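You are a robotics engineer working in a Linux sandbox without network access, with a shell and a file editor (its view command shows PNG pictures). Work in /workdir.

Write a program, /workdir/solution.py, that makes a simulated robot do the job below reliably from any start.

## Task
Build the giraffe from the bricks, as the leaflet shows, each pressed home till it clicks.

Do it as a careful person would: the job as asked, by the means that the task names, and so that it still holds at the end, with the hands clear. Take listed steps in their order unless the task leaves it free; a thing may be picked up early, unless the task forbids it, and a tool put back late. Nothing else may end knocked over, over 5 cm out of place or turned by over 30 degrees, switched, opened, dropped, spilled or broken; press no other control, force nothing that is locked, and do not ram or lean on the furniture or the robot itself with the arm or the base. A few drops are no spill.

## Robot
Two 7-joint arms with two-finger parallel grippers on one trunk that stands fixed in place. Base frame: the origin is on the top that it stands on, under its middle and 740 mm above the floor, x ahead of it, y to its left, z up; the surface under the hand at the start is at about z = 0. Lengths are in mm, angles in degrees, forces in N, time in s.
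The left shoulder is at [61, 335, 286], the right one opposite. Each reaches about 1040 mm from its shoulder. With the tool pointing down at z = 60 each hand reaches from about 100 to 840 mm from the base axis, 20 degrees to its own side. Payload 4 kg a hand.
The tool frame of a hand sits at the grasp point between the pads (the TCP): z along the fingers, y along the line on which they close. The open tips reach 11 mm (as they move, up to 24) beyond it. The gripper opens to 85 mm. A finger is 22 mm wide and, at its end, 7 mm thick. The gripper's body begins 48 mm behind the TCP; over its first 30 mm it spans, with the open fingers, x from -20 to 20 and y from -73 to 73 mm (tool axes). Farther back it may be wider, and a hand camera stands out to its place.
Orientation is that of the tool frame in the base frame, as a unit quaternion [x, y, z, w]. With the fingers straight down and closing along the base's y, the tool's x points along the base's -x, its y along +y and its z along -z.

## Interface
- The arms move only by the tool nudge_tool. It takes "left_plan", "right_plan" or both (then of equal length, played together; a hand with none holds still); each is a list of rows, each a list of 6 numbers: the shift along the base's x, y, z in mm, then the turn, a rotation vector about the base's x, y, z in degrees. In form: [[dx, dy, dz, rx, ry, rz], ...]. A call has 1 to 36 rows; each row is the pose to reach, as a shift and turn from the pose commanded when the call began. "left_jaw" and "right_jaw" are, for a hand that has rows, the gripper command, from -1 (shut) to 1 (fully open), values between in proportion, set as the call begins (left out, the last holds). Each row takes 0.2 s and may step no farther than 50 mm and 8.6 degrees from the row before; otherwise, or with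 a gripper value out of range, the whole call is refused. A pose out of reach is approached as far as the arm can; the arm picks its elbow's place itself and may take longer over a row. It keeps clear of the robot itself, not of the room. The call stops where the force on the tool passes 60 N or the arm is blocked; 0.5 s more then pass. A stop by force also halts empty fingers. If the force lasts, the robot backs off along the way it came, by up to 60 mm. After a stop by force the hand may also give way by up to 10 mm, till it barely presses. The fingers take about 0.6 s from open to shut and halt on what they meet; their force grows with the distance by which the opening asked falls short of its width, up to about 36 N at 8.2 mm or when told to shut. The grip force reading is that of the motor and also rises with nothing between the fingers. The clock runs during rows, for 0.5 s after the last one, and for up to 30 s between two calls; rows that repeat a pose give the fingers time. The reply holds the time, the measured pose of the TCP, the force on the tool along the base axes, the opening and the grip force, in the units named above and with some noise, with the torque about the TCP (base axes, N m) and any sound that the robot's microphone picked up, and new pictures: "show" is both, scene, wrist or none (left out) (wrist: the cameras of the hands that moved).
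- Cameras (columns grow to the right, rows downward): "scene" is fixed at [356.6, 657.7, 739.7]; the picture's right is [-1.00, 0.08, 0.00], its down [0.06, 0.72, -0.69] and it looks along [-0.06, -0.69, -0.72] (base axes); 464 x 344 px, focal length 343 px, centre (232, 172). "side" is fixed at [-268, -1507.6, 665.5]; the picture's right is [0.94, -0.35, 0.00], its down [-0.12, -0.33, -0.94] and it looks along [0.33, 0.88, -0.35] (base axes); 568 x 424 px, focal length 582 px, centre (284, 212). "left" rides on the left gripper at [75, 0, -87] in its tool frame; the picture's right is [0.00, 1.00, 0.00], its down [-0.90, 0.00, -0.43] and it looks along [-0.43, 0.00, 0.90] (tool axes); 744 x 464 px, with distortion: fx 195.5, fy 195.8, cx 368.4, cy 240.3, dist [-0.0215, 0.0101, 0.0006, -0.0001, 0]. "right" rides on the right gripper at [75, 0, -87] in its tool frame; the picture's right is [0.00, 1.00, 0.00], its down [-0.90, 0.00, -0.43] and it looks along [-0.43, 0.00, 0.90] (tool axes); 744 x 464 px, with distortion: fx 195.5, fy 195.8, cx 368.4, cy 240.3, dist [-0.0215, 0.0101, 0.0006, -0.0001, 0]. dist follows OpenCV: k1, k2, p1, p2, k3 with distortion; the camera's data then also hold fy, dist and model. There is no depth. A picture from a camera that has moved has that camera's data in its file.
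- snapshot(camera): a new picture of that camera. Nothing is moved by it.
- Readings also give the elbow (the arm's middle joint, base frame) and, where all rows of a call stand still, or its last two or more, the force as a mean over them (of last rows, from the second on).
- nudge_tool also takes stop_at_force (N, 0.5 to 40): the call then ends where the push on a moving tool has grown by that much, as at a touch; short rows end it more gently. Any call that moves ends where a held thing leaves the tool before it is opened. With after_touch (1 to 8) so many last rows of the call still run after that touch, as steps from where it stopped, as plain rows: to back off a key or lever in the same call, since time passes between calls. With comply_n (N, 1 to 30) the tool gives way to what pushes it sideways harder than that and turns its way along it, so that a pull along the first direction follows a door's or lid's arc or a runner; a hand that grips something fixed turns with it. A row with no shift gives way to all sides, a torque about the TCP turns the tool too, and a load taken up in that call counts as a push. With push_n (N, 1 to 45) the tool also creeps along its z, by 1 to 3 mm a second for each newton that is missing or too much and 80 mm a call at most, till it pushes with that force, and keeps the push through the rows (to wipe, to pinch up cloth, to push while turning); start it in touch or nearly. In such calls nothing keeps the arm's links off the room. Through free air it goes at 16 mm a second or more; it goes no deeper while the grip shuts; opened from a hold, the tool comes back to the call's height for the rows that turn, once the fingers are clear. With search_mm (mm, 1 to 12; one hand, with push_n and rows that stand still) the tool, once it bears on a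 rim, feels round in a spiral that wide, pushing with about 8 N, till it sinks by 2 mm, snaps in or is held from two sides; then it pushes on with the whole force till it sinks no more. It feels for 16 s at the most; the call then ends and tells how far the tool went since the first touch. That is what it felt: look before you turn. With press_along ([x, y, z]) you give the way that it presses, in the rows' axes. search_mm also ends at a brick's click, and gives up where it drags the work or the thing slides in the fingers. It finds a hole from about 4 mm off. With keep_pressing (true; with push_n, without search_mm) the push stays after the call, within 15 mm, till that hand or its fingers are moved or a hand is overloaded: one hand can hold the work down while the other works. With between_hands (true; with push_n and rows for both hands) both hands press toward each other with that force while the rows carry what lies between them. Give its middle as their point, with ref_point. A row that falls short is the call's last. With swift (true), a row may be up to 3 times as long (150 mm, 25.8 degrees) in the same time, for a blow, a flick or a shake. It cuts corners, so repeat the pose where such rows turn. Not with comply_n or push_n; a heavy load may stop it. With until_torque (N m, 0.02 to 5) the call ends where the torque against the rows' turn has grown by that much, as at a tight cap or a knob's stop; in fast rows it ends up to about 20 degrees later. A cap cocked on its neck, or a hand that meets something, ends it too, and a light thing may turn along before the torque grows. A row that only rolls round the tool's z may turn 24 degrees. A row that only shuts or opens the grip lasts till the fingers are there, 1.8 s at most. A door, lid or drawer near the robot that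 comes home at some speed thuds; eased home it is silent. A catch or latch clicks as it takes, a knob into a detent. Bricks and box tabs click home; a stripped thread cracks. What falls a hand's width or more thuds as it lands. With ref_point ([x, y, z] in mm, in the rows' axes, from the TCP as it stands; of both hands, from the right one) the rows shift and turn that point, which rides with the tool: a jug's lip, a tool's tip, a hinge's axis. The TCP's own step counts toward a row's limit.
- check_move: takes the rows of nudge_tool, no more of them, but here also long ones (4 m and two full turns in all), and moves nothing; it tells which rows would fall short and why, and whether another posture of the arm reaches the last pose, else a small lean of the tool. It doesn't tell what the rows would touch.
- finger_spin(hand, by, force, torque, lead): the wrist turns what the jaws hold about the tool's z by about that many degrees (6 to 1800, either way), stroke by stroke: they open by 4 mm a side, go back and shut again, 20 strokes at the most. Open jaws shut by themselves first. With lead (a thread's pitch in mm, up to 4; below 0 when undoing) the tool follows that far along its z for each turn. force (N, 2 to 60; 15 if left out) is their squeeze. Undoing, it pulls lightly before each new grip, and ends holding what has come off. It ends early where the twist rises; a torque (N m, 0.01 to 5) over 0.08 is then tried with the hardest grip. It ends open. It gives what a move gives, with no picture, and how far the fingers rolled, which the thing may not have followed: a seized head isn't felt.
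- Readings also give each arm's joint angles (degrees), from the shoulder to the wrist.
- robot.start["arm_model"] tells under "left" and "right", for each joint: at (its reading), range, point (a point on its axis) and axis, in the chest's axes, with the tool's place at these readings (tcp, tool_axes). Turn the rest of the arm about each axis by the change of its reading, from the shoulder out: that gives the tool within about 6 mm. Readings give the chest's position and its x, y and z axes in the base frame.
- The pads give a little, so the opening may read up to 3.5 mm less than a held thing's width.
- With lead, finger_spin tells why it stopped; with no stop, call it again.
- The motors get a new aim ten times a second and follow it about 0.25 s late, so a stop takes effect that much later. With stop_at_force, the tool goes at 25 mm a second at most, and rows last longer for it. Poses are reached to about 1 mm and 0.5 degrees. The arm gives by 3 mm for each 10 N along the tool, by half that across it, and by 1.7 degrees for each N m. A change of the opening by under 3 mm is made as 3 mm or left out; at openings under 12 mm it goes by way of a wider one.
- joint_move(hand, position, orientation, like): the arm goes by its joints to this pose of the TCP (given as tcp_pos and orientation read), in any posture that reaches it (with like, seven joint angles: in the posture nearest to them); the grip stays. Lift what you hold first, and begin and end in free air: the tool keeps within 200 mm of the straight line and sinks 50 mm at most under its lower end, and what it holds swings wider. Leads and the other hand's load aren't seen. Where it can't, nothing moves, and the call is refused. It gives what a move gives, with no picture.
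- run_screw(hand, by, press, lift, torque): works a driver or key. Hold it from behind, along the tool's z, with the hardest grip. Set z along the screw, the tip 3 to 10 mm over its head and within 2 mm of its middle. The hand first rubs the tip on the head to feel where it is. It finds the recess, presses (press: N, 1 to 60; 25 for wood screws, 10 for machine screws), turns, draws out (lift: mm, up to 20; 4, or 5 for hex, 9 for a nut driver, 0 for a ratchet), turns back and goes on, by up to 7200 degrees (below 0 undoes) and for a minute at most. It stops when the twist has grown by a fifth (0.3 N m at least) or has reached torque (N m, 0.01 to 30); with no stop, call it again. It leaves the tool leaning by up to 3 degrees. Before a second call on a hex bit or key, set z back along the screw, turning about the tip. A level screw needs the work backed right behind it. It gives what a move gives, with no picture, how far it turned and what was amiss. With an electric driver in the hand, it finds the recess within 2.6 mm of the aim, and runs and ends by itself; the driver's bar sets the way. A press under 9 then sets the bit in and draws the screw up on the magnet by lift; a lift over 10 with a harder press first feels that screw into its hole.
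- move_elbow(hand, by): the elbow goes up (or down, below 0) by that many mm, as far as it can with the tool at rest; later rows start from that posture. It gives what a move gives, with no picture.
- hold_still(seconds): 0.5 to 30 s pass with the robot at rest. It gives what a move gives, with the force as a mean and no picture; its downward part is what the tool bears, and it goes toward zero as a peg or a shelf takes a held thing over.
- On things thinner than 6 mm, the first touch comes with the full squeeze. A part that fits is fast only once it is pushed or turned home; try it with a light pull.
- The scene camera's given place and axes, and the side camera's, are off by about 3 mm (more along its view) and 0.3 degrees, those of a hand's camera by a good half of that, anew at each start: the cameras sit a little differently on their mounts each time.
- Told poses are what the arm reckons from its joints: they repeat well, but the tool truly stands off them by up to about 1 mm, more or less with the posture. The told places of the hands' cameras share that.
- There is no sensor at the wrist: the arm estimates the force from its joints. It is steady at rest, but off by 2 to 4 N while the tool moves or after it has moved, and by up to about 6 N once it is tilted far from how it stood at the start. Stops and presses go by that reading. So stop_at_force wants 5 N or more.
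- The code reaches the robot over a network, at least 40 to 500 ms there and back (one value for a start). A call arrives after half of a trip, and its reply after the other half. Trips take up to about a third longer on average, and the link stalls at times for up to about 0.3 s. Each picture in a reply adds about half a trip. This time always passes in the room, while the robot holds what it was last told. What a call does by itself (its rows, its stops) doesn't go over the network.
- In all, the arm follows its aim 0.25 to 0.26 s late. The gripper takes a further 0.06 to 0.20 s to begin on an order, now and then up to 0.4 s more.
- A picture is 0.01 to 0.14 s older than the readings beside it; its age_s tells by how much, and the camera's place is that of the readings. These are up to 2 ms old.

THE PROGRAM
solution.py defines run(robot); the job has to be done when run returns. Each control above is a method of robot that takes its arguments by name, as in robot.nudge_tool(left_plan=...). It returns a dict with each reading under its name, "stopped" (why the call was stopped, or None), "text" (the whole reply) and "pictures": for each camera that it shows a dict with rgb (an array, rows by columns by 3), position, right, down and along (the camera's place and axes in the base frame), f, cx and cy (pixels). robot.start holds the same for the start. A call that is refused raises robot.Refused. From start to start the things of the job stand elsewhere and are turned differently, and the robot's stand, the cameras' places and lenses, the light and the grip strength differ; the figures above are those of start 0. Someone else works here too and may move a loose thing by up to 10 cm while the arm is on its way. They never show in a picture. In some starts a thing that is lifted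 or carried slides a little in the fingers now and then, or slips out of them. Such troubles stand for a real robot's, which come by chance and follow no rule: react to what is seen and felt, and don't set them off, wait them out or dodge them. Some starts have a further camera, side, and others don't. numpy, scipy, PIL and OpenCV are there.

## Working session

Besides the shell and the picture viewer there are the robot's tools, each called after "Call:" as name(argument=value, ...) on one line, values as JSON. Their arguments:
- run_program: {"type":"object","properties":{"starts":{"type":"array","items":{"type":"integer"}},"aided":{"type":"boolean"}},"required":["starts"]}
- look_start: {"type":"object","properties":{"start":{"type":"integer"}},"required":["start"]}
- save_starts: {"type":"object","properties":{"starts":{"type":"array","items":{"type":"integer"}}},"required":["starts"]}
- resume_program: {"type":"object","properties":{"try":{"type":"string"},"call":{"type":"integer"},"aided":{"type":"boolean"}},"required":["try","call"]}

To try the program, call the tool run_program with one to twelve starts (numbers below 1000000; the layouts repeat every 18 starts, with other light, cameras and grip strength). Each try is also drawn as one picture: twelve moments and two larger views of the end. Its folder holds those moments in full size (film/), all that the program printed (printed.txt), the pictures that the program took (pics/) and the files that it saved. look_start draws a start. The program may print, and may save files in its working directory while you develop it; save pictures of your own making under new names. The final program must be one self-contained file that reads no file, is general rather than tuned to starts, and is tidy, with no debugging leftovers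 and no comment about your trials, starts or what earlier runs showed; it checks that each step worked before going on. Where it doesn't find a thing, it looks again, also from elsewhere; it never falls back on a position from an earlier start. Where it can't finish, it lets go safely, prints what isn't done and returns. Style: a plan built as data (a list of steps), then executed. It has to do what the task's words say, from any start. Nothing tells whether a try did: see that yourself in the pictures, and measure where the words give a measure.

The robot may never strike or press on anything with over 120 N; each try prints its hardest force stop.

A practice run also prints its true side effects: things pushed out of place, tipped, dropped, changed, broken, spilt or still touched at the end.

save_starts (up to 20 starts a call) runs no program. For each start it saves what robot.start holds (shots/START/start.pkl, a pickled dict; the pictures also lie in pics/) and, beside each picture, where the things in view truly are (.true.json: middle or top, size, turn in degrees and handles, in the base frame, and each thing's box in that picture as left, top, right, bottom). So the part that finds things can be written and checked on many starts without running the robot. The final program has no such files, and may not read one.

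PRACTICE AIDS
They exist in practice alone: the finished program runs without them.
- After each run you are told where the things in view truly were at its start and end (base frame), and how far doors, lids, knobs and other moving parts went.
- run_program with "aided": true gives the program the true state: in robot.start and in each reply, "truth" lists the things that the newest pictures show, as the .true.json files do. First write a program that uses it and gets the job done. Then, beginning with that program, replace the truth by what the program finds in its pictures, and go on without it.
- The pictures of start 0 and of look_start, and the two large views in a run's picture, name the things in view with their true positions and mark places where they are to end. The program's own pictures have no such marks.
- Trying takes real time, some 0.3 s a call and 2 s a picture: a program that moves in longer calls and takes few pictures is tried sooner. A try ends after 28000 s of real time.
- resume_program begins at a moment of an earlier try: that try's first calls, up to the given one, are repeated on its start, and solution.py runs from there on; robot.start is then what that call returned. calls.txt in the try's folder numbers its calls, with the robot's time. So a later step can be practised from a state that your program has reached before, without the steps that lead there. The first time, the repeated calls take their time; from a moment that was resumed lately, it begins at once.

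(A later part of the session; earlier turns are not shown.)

```bash
cd /workdir; ls; wc -l parts/*.py; ls dev; cat dev/make.sh; cat dev/tail.py
```

```text
dev
parts
parts_v1
parts_v2
pics
runs
shots
solution.py
start0
view
   16 parts/00_head.py
   74 parts/05_plan.py
   92 parts/10_geom.py
  186 parts/20_kin.py
  107 parts/30_view.py
   46 parts/35_leaflet.py
  190 parts/40_model.py
  254 parts/45_find.py
   60 parts/47_plate.py
  188 parts/50_table.py
   55 parts/55_grips.py
  107 parts/60_arm.py
  164 parts/65_choose.py
  535 parts/70_build.py
 2074 total
_all.py
aided1.py
aided2.py
aided3.py
cplot.py
cplot2.py
crops.py
cs3.py
cstat.pkl
cstat.py
cstat3.pkl
dbg.py
dry.py
ed.py
ev.pkl
ev.py
ev2.py
leaf.pkl
lg.py
lib.py
load.py
make.sh
mont.py
plot.py
prof.py
replay.py
seatstat.py
t1.py
t10.py
t2.py
t20.py
t3.py
t30.py
t31.py
t32.py
t33.py
t4.py
t5.py
t6.py
t7.py
t8.py
t9.py
tail.py
truth.py
vis.py
x_data.py
x_line.py
x_off.py
x_ref.py
#!/bin/bash
cd /workdir
if [ "$1" = final ]; then cat parts/*.py | grep -v '#DEV$' > solution.py; else cat parts/*.py dev/tail.py $1 > solution.py; fi
python -c "import ast;ast.parse(open('/workdir/solution.py').read())" && wc -l solution.py


import pickle,time,traceback
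np.set_printoptions(suppress=True,precision=2,linewidth=250)
TEST_OFFSET=lambda:np.zeros(3)
LOG=[];NOW=[0,0]
def note(*a): print(f'[{NOW[0]} {NOW[1]:.0f}]',*[f'{x:.2f}' if isinstance(x,(float,np.floating)) else x for x in a])
def pack(r):
    r=dict(r);r['pictures']={k:{**p,'rgb':cv2.imencode('.png',np.asarray(p['rgb']))[1]} for k,p in r.get('pictures',{}).items()};return r
def record(control,args,r):
    NOW[0]+=1;NOW[1]=r.get('time',NOW[1])
    LOG.append((NOW[0],control,args,pack(r)))
    if r.get('stopped') or r.get('heard'): note('!!',control,r.get('stopped'),r.get('heard'))
def refused(control,args,why): LOG.append((NOW[0],control,args,{'refused':str(why),'pictures':{}}));note('refused',why,{k:np.round(v,1) for k,v in args.items() if k in('position','like')})
_run=run
def run(robot):
    LOG.append((0,'start',{},pack(robot.start)))
    try: _run(robot)
    except Exception: print(traceback.format_exc())
    finally:
        note('cpu',time.process_time());pickle.dump(LOG,open('out.pkl','wb'));print(' '*3000)
```

```bash
cd /workdir; cat parts/00_head.py parts/05_plan.py parts/10_geom.py parts/20_kin.py
```

```text
"""Build the leaflet's giraffe on the base plate.

The job is the list PLAN. For each brick in it the robot looks, picks the brick up, lines it up
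with the studs by the hand camera, presses it home and checks the seat.
Lengths are in mm, angles in degrees, forces in N.
"""
import itertools
from collections import Counter, namedtuple
from contextlib import suppress
from dataclasses import dataclass, replace
from functools import cached_property, lru_cache

import cv2
import numpy as np
from scipy.spatial.transform import Rotation

# ---------------------------------------------------------------------------------------------
# The plan
# ---------------------------------------------------------------------------------------------

STUD_PITCH, STUD_HEIGHT, BRICK_HEIGHT, PLATE_HEIGHT = 16.0, 4.3, 19.2, 6.4


@dataclass(frozen=True)
class Shape:
    name: str
    length: int                 # studs along its x
    width: int = 2
    height: float = BRICK_HEIGHT
    sloped: bool = False        # the slope runs down toward +x

    @property
    def size(self):
        return np.array([self.length * STUD_PITCH - 0.2, self.width * STUD_PITCH - 0.2, self.height])

    @property
    def same_turns(self):
        """Turns about z that leave the shape as it is."""
        return (0,) if self.sloped else (0, 90, 180, 270) if self.length == self.width else (0, 180)


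SQUARE = Shape('2x2 brick', 2)
SLOPE = Shape('sloped brick', 2, sloped=True)
FOUR = Shape('2x4 brick', 4)
SIX = Shape('2x6 brick', 6)
PLATE = Shape('base plate', 12, 6, PLATE_HEIGHT)


@dataclass(frozen=True)
class Step:
    """One brick on the plate's two middle rows. The plate's x points the way the giraffe looks."""
    panel: int
    colour: str
    shape: Shape
    along: int          # its middle, in studs from the plate's middle
    level: int
    yaw: int = 0
    hold_at: int = 0    # where to hold and press it, in studs from its own middle

    def __str__(self):
        return f'leaflet step {self.panel}, {self.colour} {self.shape.name}'

    @property
    def seat(self):
        return Pose.flat(self.along * STUD_PITCH, 0, PLATE_HEIGHT + self.level * BRICK_HEIGHT, self.yaw)

    def bears(self, other):
        return (other.level == self.level + 1
                and abs(other.along - self.along) < (other.shape.length + self.shape.length) / 2)


PLAN = [
    Step(2, 'brown', SQUARE, along=-4, level=0),
    Step(2, 'brown', SQUARE, along=0, level=0),
    Step(2, 'lime', SQUARE, along=4, level=0),
    Step(3, 'yellow', SQUARE, along=-4, level=1),
    Step(3, 'yellow', SQUARE, along=0, level=1),
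    Step(3, 'lime', SLOPE, along=4, level=1),
    Step(4, 'yellow', SIX, along=-2, level=2),
    Step(5, 'orange', SQUARE, along=-2, level=3),
    Step(5, 'yellow', SLOPE, along=-4, level=3, yaw=180),
    Step(5, 'yellow', SQUARE, along=0, level=3),
    Step(6, 'orange', SQUARE, along=0, level=4),
    Step(7, 'yellow', SQUARE, along=0, level=5),
    Step(8, 'orange', SQUARE, along=0, level=6),
    Step(9, 'yellow', FOUR, along=1, level=7, hold_at=-1),
    Step(10, 'brown', SLOPE, along=0, level=8),
]


# ---------------------------------------------------------------------------------------------
# Geometry
# ---------------------------------------------------------------------------------------------

UP = np.array([0.0, 0.0, 1.0])


def unit(v):
    v = np.asarray(v, float)
    return v / np.maximum(np.linalg.norm(v, axis=-1, keepdims=True), 1e-9)


def turn(axis, degrees):
    """Rotation matrix about the x, y or z axis."""
    return Rotation.from_euler(axis, degrees, degrees=True).as_matrix()


def rotvec(matrix):
    return Rotation.from_matrix(matrix).as_rotvec(degrees=True)


@dataclass(frozen=True, eq=False)
class Pose:
    """A rigid placement: position p and rotation matrix R."""
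    p: np.ndarray
    R: np.ndarray

    @staticmethod
    def flat(x, y, z=0.0, yaw=0.0):
        return Pose(np.array([x, y, z], float), turn('z', yaw))

    def __matmul__(self, other):
        return Pose(self.p + self.R @ other.p, self.R @ other.R)

    def inverse(self):
        return Pose(-self.R.T @ self.p, self.R.T)

    def apply(self, points):
        return np.asarray(points, float) @ self.R.T + self.p

    def shifted(self, by):
        return Pose(self.p + by, self.R)

    def turned(self, rot, pivot):
        """Turned by rot about a point that is given in its own frame."""
        return Pose(self.apply(pivot) - rot @ self.R @ pivot, rot @ self.R)

    def near(self, other, distance=15.0, angle=13.0):
        return (np.linalg.norm(self.p - other.p) < distance
                and np.linalg.norm(rotvec(self.R @ other.R.T)) < angle)

    def towards(self, other, share):
        step = Rotation.from_rotvec(share * rotvec(other.R @ self.R.T), degrees=True).as_matrix()
        return Pose(self.p + share * (other.p - self.p), step @ self.R)

    @property
    def yaw(self):
        return float(np.degrees(np.arctan2(self.R[1, 0], self.R[0, 0])))


def tool_down(yaw, pitch=0.0):
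    """Fingers down; the hand looks along yaw and its fingers lean that way by pitch."""
    return turn('z', yaw) @ turn('y', 180.0 - pitch)


def gap(a, b):
    """Distance between two places on the table."""
    return float(np.hypot(a[0] - b[0], a[1] - b[1]))


@dataclass(eq=False)
class Box:
    pose: Pose
    half: np.ndarray

    def distance(self, points):
        over = np.abs((points - self.pose.p) @ self.pose.R) - self.half
        return np.linalg.norm(np.maximum(over, 0), axis=-1) + np.minimum(over.max(-1), 0)


@dataclass(eq=False)
class Capsule:
    a: np.ndarray
    b: np.ndarray
    radius: float

    def distance(self, points):
        axis, offset = np.subtract(self.b, self.a), points - self.a
        share = np.clip((offset * axis).sum(-1) / (axis * axis).sum(-1), 0, 1)
        return np.linalg.norm(offset - share[..., None] * axis, axis=-1) - self.radius


# ---------------------------------------------------------------------------------------------
# The robot's body: kinematics, clearance, routes
# ---------------------------------------------------------------------------------------------

TRUNK = [Capsule((0, 0, -20), (0, 0, 15), 52), Capsule((0, 0, 0), (0, 0, 100), 38),
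         Box(Pose.flat(-25, 0, 103), np.array([100, 30, 18])),
         Capsule((-5, 0, 115), (-145, 0, 660), 22), Capsule((-140, 0, 660), (-90, 0, 850), 75)]

# Balls (x, y, z, radius) in the tool frame that cover the hand behind the fingers.
HAND_BALLS = np.array(
    [(0, 0, z, 42) for z in range(-280, -119, 32)]
    + [(0, 0, -100, 36), (0, -18, -72, 26), (0, 18, -72, 26), (-43, 0, -96, 22), (-43, 0, -116, 22),
       (55, 0, -116, 14), (82, -9, -100, 21), (82, 9, -100, 21),
       (58, -30, -156, 24), (58, 0, -156, 24), (58, 30, -156, 24)], float)
JOINT_MARGIN = np.array([6, 6, 6, 4, 6, 5, 5])


def tip_reach(opening):
    """How far the finger tips stand beyond the TCP; they swing on a link as they close."""
    return float(np.sqrt(57.0 ** 2 - (opening / 2 - 5) ** 2) - 32.5)


def finger_balls(opening):
    y, z = opening / 2, tip_reach(opening)
    one = ([(x, y + 3.5, z - 4, 4.5) for x in (-7.5, 0, 7.5)]
           + [(x, y + 4, z - back, 6) for x in (-6, 6) for back in (13, 23, 33)]
           + [(x, y + 14, z - 46, 14) for x in (-6, 6)]
           + [(0, y / 2 + 32, z - 64, 21), (0, y / 2 + 28, -72, 21)])
    return np.array(one + [(x, -y, z, r) for x, y, z, r in one], float)


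class Chain:
    """Kinematics of one arm, for many postures at once."""

    def __init__(self, model, chest):
        self.at = np.array(model['at'])
        self.low, self.high = np.array(model['range']).T + np.outer([1, -1], JOINT_MARGIN)
        self.points = chest.apply(model['point'])
        self.axes = unit(model['axis']) @ chest.R.T
        self.tool = chest @ Pose(np.array(model['tcp']),
                                 Rotation.from_matrix(np.array(model['tool_axes']).T).as_matrix())
        self.foot = self.points[0] * [1, 1, 0]
        self.column = Capsule(self.foot, self.foot + UP * self.points[1, 2], 50)

    def forward(self, q):
        """Joint places, joint axes, TCP places and tool rotations of the postures q."""
        angles = np.radians(np.atleast_2d(q) - self.at)
        count = len(angles)
        rot, shift = np.tile(np.eye(3), (count, 1, 1)), np.zeros((count, 3))
        points, axes = np.empty((2, count, 7, 3))
        for i, (point, axis) in enumerate(zip(self.points, self.axes)):
            points[:, i], axes[:, i] = rot @ point + shift, rot @ axis
            cross, angle = np.cross(np.eye(3), axis), angles[:, i, None, None]
            rot = rot @ (np.eye(3) + np.sin(angle) * cross + (1 - np.cos(angle)) * (cross @ cross))
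            shift = points[:, i] - rot @ point
        return points, axes, rot @ self.tool.p + shift, rot @ self.tool.R

    def pose(self, q):
        _, _, place, rot = self.forward(q)
        return Pose(place[0], rot[0])

    def solve(self, places, rots, seeds, keep_swivel=False, rounds=40):
        """Postures near the seeds that reach the poses, and which of them do."""
        q, lever = np.array(seeds, float), 250.0
        for _ in range(rounds):
            points, axes, place, rot = self.forward(q)
            twist = Rotation.from_matrix(rots @ rot.transpose(0, 2, 1)).as_rotvec()
            error = np.hstack([places - place, lever * twist])
            reached = np.linalg.norm(error, axis=1) < 0.3
            if reached.all():
                break
            jac = np.concatenate([np.cross(axes, place[:, None] - points), lever * axes], 2)
            if keep_swivel:
                jac[:, 2] = 0
            normal = jac.transpose(0, 2, 1) @ jac + 50 * np.eye(6)
            step = np.degrees(jac @ np.linalg.solve(normal, error[..., None]))[..., 0]
            q += step / np.maximum(1, np.abs(step).max(1, keepdims=True) / 20)
            q[:, 3] = np.clip(q[:, 3], self.low[3], self.high[3])
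            if keep_swivel:
                q = (q + 180) % 360 - 180
        return q, reached & ((q >= self.low) & (q <= self.high)).all(1)

    def postures(self, pose):
        """The elbow-up postures that reach a pose, the plainest first."""
        wrist = pose.apply(self.tool.inverse().apply(self.points[5]))
        span = np.linalg.norm(wrist - self.points[1])
        if not 235 < span < 740:
            return []
        heading = np.degrees(np.arctan2(*(wrist - self.foot)[1::-1])) * self.axes[0, 2]
        seeds = np.array([(heading, span / 12, swivel, 200 - span / 4.2, 0, bend, 0)
                          for swivel in (0, 25, -25) for bend in (45, -45)])
        _, axes, _, rot = self.forward(seeds)
        side = rot[:, :, 1]
        seeds[:, 6] = np.degrees(np.arctan2((np.cross(side, pose.R[:, 1]) * axes[:, 6]).sum(1),
                                            side @ pose.R[:, 1]))
        q, good = self.solve(pose.p, pose.R, seeds, keep_swivel=True)
        found = []
        for one in sorted(q[good], key=self.strain):
            if all(np.abs(one - other).max() > 5 for other in found):
                found.append(one)
        return found

    def strain(self, q):
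        """How awkward a posture is: twisted, or near the ends of its joints."""
        room = np.minimum(q - self.low, self.high - q)
        return abs(q[2]) / 25 + abs(q[4]) / 60 + (np.maximum(0, 1 - room / 14) ** 2).sum() * 3

    def follow(self, q, poses):
        """Postures along a short way of the tool, or None where a joint runs out."""
        way, good = self.solve(np.array([pose.p for pose in poses]),
                               np.array([pose.R for pose in poses]), [q] * len(poses), rounds=15)
        return way if good.all() else None

    def capsules(self, q):
        """The arm as an obstacle to the other one."""
        (points,), _, (place,), (rot,) = self.forward(q)
        return [self.column, Capsule(points[1], points[3], 62), Capsule(points[3], points[5], 55),
                Capsule(points[5], place - 140 * rot[:, 2], 50),
                Capsule(place - 120 * rot[:, 2], place - 60 * rot[:, 2], 105)]

    def clearance(self, q, tool_balls, obstacles):
        """For each posture, the free space round the arm and round each of the tool's balls."""
        points, _, place, rot = self.forward(q)
        shares = np.linspace(0, 1, 7)[:, None]
        upper = points[:, None, 1] + shares[2:] * (points[:, None, 3] - points[:, None, 1])
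        fore = points[:, None, 3] + shares[1:] * (points[:, None, 5] - points[:, None, 3])
        hand = place[:, None] + tool_balls[:, :3] @ rot.transpose(0, 2, 1)
        centres = np.concatenate([upper, fore, hand], 1)
        radii = np.r_[[60] * 5, [52] * 6, tool_balls[:, 3]]
        free = centres[..., 2].copy()
        for obstacle in obstacles:
            free = np.minimum(free, obstacle.distance(centres))
        own = np.minimum(self.column.distance(hand),
                         Capsule(points[:, None, 1], points[:, None, 3], 55).distance(hand))
        free[:, 11:] = np.minimum(free[:, 11:], own)
        return free - radii

    def route(self, start, goal, tool_balls, obstacles, rng):
        """Waypoints of a free way through joint space, or None."""
        ends = self.clearance(np.array([start, goal]), tool_balls, obstacles)
        needed = np.minimum(ends.min(0) - 3, 25)

        def line(a, b):
            return np.linspace(a, b, int(np.abs(a - b).max() / 2) + 3)

        def free(a, b):
            return all((self.clearance(q, tool_balls, obstacles) >= needed).all()
                       for q in (line(a, b)[::6], line(a, b)))

        def near(q):
            spread = rng.uniform(0.2, 1.5) * np.array([25, 25, 8, 25, 15, 25, 30])
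            lean_back = np.array([0, -0.6, 0, 0, 0, 0, 0])
            return np.clip(q + spread * (rng.normal(size=7) + lean_back), self.low, self.high)

        def length(way):
            return np.abs(np.diff(way, axis=0)).max(1).sum()

        if free(start, goal):
            return [goal]
        ways, outs, ins = [], [], []
        for attempt in range(400):
            via = near(start + rng.uniform() * (goal - start))
            leaves, arrives = free(start, via), free(via, goal)
            if leaves and arrives:
                ways.append([start, via, goal])
            elif leaves:
                outs.append(via)
                ways += [[start, via, other, goal] for other in ins[-4:] if free(via, other)]
            elif arrives:
                ins.append(via)
                ways += [[start, other, via, goal] for other in outs[-4:] if free(other, via)]
            if len(ways) >= 8 or (ways and attempt > 60):
                break
        return min(ways, key=length)[1:] if ways else None

    def split(self, start, goal):
        """Cut a joint move into pieces along which the tool stays near a straight line."""
        _, _, places, _ = self.forward(np.linspace(start, goal, 15))
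        stray = Capsule(places[0], places[-1] + 1e-3, 0).distance(places).max()
        sink = min(places[0, 2], places[-1, 2]) - places[:, 2].min()
        if stray < 150 and sink < 35:
            return [goal]
        middle = (start + goal) / 2
        return self.split(start, middle) + self.split(middle, goal)
```

```bash
cd /workdir; cat parts/55_grips.py parts/60_arm.py parts/65_choose.py
```

```text
# ---------------------------------------------------------------------------------------------
# Ways to hold a brick
# ---------------------------------------------------------------------------------------------

PAD_HALF_WIDTH, WIDEST_GRIP = 11.0, 66.0
TIPS_OVER_STUDS, TIPS_OVER_TABLE = 6.5, 2.5
AXES = np.vstack([np.eye(3), -np.eye(3)])


@dataclass(frozen=True, eq=False)
class Grip:
    tool: Pose      # the tool in the brick's frame
    width: float


def grip_on(shape, rot, ups, margin, along=0.0):
    """The grip with the tool turned by rot, its tips that margin above whatever the brick lies on.

    All is in the brick's frame; ups are the directions that point up while it is held.
    """
    size = shape.size + STUD_HEIGHT * UP
    closing = np.abs(rot[:, 1]).argmax()
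    anchor = np.array([-STUD_PITCH / 2 if shape.sloped and closing == 2 else along, 0, size[2] / 2])
    depth = 10.0
    for up in ups:
        room = anchor @ up - (hull_of(shape) @ up).min() - margin - PAD_HALF_WIDTH * abs(rot[:, 0] @ up)
        depth = min(depth, room / max(-rot[:, 2] @ up, 0.1))
    return Grip(Pose(anchor + (depth - tip_reach(size[closing])) * rot[:, 2], rot), size[closing])


def closing_axes(shape):
    """The brick's axes along which the fingers can close on it and turn it over."""
    narrow = shape.size[0] < WIDEST_GRIP and not shape.sloped
    return [axis for axis in AXES if narrow or axis[0] == 0]


def turns_needed(shape, up):
    """How often a brick has to be taken and turned until it is upright, given which way is up."""
    if up[2] > 0.99:
        return 0
    pivot = unit(np.cross(up, UP))
    return 1 if up[2] > -0.8 and any(axis @ pivot > 0.9 for axis in closing_axes(shape)) else 2


def steady_ups(shape):
    """The brick's axes that can point up when it is set down."""
    return [up for up in AXES if not shape.sloped or up[0] + up[2] >= 0]


def held_balls(shape, held):
    """Balls in the tool frame that cover a held brick."""
    feet = studs_of(replace(shape, sloped=False)) * [1, 1, 0.6]
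    return np.c_[held.apply(feet), np.full(len(feet), 15)]


# ---------------------------------------------------------------------------------------------
# Commands to the arms
# ---------------------------------------------------------------------------------------------

FULL_OPENING = 85.0
PARKED = np.array([0, -12, 0, 42, 0, 50, 0], float)
SAG = 0.38      # mm by which the arm gives for each newton that it presses with


class Trouble(Exception):
    """A part of the job did not go as meant."""


class DeadEnd(Trouble):
    """Trying again would not help."""


class Link:
    """The robot, its latest readings and the clicks heard so far."""

    def __init__(self, robot):
        self.robot, self.readings, self.clicks = robot, dict(robot.start), 0

    def call(self, control, **arguments):
        try:
            reply = getattr(self.robot, control)(**arguments)
        except self.robot.Refused as refusal:
            refused(control, arguments, refusal)  #DEV
            raise Trouble(f'{control} was refused: {refusal}') from refusal
        record(control, arguments, reply)  #DEV
        self.readings.update(reply)
        self.clicks += str(reply.get('heard', '')).count('click')
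        return reply


class Arm:
    def __init__(self, link, side):
        start = link.robot.start
        chest = Pose(np.array(start['chest position']), np.array(start['chest axes']).T)
        self.link, self.side = link, side
        self.chain = Chain(start['arm_model'][side], chest)
        self.aim = self.pose        # the pose last commanded
        self.retreat = None         # the way back into free air, while the hand is among the bricks
        self.camera_trim = 0.0      # by how much the camera sits farther along the tool than told

    def read(self, name):
        return np.array(self.link.readings[f'{self.side}_{name}'], float)

    @property
    def q(self):
        return self.read('joint angles')

    @property
    def pose(self):
        return Pose(self.read('tcp_pos'), Rotation.from_quat(self.read('orientation')).as_matrix())

    @property
    def opening(self):
        return float(self.read('grip_width'))

    @property
    def parked(self):
        """The posture in which it is out of the other arm's way."""
        return np.r_[PARKED[:6], np.clip(self.q[6], -150, 150)]

    def move(self, *targets, opening=None, rest=0, stride=20.0, **options):
        """Take the tool along straight lines through the targets, then rest for some rows."""
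        way = [self.aim]
        for target in targets:
            last = way[-1]
            count = max(np.linalg.norm(target.p - last.p) / stride,
                        np.linalg.norm(rotvec(target.R @ last.R.T)) / 7, 1)
            way += [last.towards(target, share) for share in np.linspace(0, 1, int(np.ceil(count)) + 1)[1:]]
        options[f'{self.side}_plan'] = [
            np.r_[pose.p - self.aim.p, rotvec(pose.R @ self.aim.R.T)].round(3).tolist()
            for pose in way[1:] + way[-1:] * rest]
        if opening is not None:
            options[f'{self.side}_jaw'] = float(np.clip(2 * opening / FULL_OPENING - 1, -1, 1))
        reply = self.link.call('nudge_tool', **options)
        self.arrive(way[-1], reply)
        return reply

    def swing(self, q):
        """Go by the joints to a posture."""
        pose = self.chain.pose(q)
        reply = self.link.call('joint_move', hand=self.side, position=pose.p.tolist(),
                               orientation=Rotation.from_matrix(pose.R).as_quat().tolist(), like=q.tolist())
        self.arrive(pose, reply)

    def arrive(self, target, reply):
        """Keep track of the commanded pose, and object where the tool has not got there."""
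        leeway = 4 + 1.5 * SAG * np.linalg.norm(self.read('wrist_force'))
        if reply['stopped'] or np.linalg.norm(self.pose.p - target.p) > leeway:
            self.aim = self.pose
            raise Trouble(reply['stopped'] or f'the {self.side} hand fell short')
        self.aim = target

    def weigh(self, target):
        """Move a little and give the force on the tool at rest there."""
        return np.array(self.move(target, rest=2, stride=1.0)[f'{self.side}_mean force'])

    def picture(self):
        view = View(self.link.call('snapshot', camera=self.side)['pictures'][self.side])
        view.pose = view.pose.shifted(self.camera_trim * self.pose.R[:, 2])
        return view


# ---------------------------------------------------------------------------------------------
# Choosing arm, grip and posture
# ---------------------------------------------------------------------------------------------

BACK_OFF = 55.0                     # between a brick and the pose from which the hand looks at it
TAKING_ROOM, LEAVING_ROOM = 14.0, 10.0      # how much wider than the brick the fingers open


@dataclass(eq=False)
class Stop:
    """A place of the tool, with the posture in free air from which it goes there straight."""
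    arm: Arm
    tool: Pose
    before: Pose
    q: np.ndarray
    cost: float


@dataclass(eq=False)
class Transfer:
    """One brick taken and set elsewhere: on its seat, or for the time being on the table."""
    brick: Brick
    grip: Grip
    take: Stop
    leave: Stop
    settles: Pose = None    # how it will lie on the table; None if it goes on its seat

    @property
    def cost(self):
        arm = self.take.arm
        return (self.take.cost + self.leave.cost + np.abs(self.take.q - self.leave.q).max() / 70
                + np.abs(self.take.q - arm.q).max() / 70 + (arm.pose.p[2] > 700))


class Chooser:
    """Weighs the ways to do something, with the table as it is now believed to be."""

    def __init__(self, table, arms):
        self.table, self.arms, self.known = table, arms, {}

    def stop(self, arm, tool, before, opening, but=None):
        """The best way for that arm to come straight from one pose to another, or None."""
        key = (arm.side, *tool.p.round(1), *tool.R.round(2).flat, *before.p.round(), opening)
            other, = (one for one in self.arms if one is not arm)
            obstacles = self.table.obstacles(but) + other.chain.capsules(PARKED)
            balls = np.vstack([HAND_BALLS, finger_balls(opening)])
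            self.known[key] = None
            for q in arm.chain.postures(tool)[:4]:
                way = arm.chain.follow(q, [before.towards(tool, share) for share in np.linspace(0, 1, 5)])
                if way is None:
                    continue
                free = arm.chain.clearance(way, balls, obstacles).min(0)
                body = free[:-len(finger_balls(opening))].min()
                if body > 6 and free.min() > 1:
                    cost = arm.chain.strain(q) + arm.chain.strain(way[0]) + max(0, 20 - body) / 7
                    cost += max(0, 3.5 - free.min()) / 2 + 4 * sum(map(tool.near, self.table.visited))
                    self.known[key] = Stop(arm, tool, before, way[0], cost)
                    break

    def at_table(self, arm, tool, opening, brick):
        """The stop at which to take a loose brick or to set it down."""
        return self.stop(arm, tool, tool.shifted(BACK_OFF * unit(UP - tool.R[:, 2])), opening, brick)

    def at_seat(self, arm, tool, opening, step, brick=None):
        """The stop at which to press a brick home; the way to it leads over all that is built."""
        levels = max([other.level + 1 for other in self.table.built] + [0]) - step.level
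        return self.stop(arm, tool, tool.shifted((42 + max(levels, 0) * BRICK_HEIGHT) * UP), opening, brick)

    def direct(self, brick, step, pose=None):
        """The best transfer of an upright brick to its seat, or None. Pose is where it would be."""
        pose, shape = pose or brick.pose, brick.shape
        if turns_needed(shape, pose.R[2]):
            return None
        pose = Pose.flat(*pose.p, pose.yaw)
        for pitches in ((0,), (-8, 8), (-16, 16)):
            found = []
            for arm, pitch, side in itertools.product(self.arms, pitches, (0, 180)):
                grip = grip_on(shape, tool_down(side, pitch), [UP], TIPS_OVER_STUDS, step.hold_at * STUD_PITCH)
                takes = [self.at_table(arm, pose @ Pose.flat(0, 0, 0, spin) @ grip.tool,
                                       grip.width + TAKING_ROOM, brick) for spin in shape.same_turns]
                for spin in (0, 90)[:1 + (shape is SQUARE)] if any(takes) else ():
                    leave = self.at_seat(arm, self.table.plate @ step.seat @ Pose.flat(0, 0, 0, spin) @ grip.tool,
                                         grip.width + LEAVING_ROOM, step, brick)
                    found += [Transfer(brick, grip, take, leave) for take in takes if take and leave]
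            if found:
                return min(found, key=lambda transfer: transfer.cost)
        return None

    def relay(self, brick, step, rng):
        """A transfer to a free spot that brings a brick nearer to being upright and in reach."""
        shape, up = brick.shape, brick.pose.R[2]
        ways = []
        for axis, pitch, goal in itertools.product(closing_axes(shape), range(-70, 31, 10), steady_ups(shape)):
            if abs(axis @ up) > 0.5 or axis @ goal or turns_needed(shape, goal) > turns_needed(shape, up):
                continue
            down = unit(axis * (axis @ up) - up)
            rot = np.c_[np.cross(axis, down), axis, down] @ turn('y', -pitch)
            lean = np.degrees(np.arctan2(-rot[:, 0] @ goal, -rot[:, 2] @ goal))
            for slack in (0, 20, 35, 45) if goal[2] > 0 and up[2] < 0.5 else (0,):
                leaves = lean - np.sign(lean) * slack
                if -72 < leaves < 32 and slack <= abs(lean):
                    effort = abs(pitch + 10) + abs(leaves + 10) + 1.5 * slack + 30 * abs(axis[2])
                    ways.append((turns_needed(shape, goal), effort, rot, goal, leaves))
        spots = self.table.free_spots(shape, brick)[:6]
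        for needed, _, rot, goal, leaves in sorted(ways, key=lambda way: way[:2]):
            ups = [up, (tool_down(0, leaves) @ rot.T)[2]]
            for margin, arm in itertools.product((TIPS_OVER_TABLE, TIPS_OVER_STUDS), self.arms):
                grip = grip_on(shape, rot, ups, margin)
                take = self.at_table(arm, brick.pose @ grip.tool, grip.width + TAKING_ROOM, brick)
                for spot, yaw in itertools.product(spots if take else (), rng.permutation(8) * 45):
                    tool = self.set_down(shape, tool_down(yaw, leaves) @ rot.T, spot) @ grip.tool
                    leave = self.at_table(arm, tool, grip.width + LEAVING_ROOM, brick)
                    if leave and leave.cost < 5:
                        lying = tool.R @ rot.T
                        tip = Rotation.align_vectors([UP], [lying @ goal])[0].as_matrix()
                        settles = self.set_down(shape, tip @ lying, spot)
                        if needed or step is None or self.direct(brick, step, settles):
                            return Transfer(brick, grip, take, leave, settles)
        return None

    def resting_place(self, arm, shape, held, width, rng):
        """Where to put a brick out of the hand: the stop and the pose it will lie in, or None."""
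        ways = []
        for goal in steady_ups(shape):
            x, y, z = held.R @ goal
            lean = np.degrees(np.arctan2(-x, -z))
            if abs(y) < 0.3 and -72 < lean < 40:
                ways.append((turns_needed(shape, goal), abs(lean), lean))
        for (_, _, lean), spot in itertools.product(sorted(ways), self.table.free_spots(shape)[:8]):
            poses = [self.set_down(shape, tool_down(yaw, lean) @ held.R, spot) for yaw in rng.permutation(8) * 45]
            tools = [pose @ held.inverse() for pose in poses]
            rise = max(0, 3 + PAD_HALF_WIDTH * abs(tools[0].R[2, 0]) - tools[0].apply([0, 0, tip_reach(width)])[2])
            stops = [self.at_table(arm, tool.shifted(rise * UP), width + LEAVING_ROOM, None) for tool in tools]
            if any(stops):
                return min(((stop, pose) for stop, pose in zip(stops, poses) if stop),
                           key=lambda way: way[0].cost + np.abs(way[0].q - arm.q).max() / 70)
        return None

    @staticmethod
    def set_down(shape, rot, spot):
        """The pose in which a brick, turned by rot, touches the table with its middle over a spot."""
        hull = hull_of(shape) @ rot.T
        return Pose(spot * [1, 1, 0] - np.r_[hull.mean(0)[:2], hull[:, 2].min()], rot)

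    def lookout(self, point, distance, yaws, pitches):
        """A stop from which a hand camera sees the point from that distance, or None."""
        ahead = np.array([75 - 0.17 * distance, 0, distance - 87])
        for pitch in pitches:
            found = []
            for arm, yaw in itertools.product(self.arms, yaws):
                rot = tool_down(yaw, pitch)
                tool = Pose(point - rot @ ahead, rot)
                stop = self.stop(arm, tool, tool, FULL_OPENING)
                screens = [self.table.screens, *(brick.model.solids[:1] for brick in self.table.standing)]
                if stop and not hidden(point[None], tool.apply([75, 0, -87]), np.concatenate(screens))[0]:
                    found.append(stop)
            if found:
                return min(found, key=lambda stop: stop.cost / 2 + np.abs(stop.q - stop.arm.q).max() / 60
                           + 2 * (stop.arm.pose.p[2] > 700))
        return None
```

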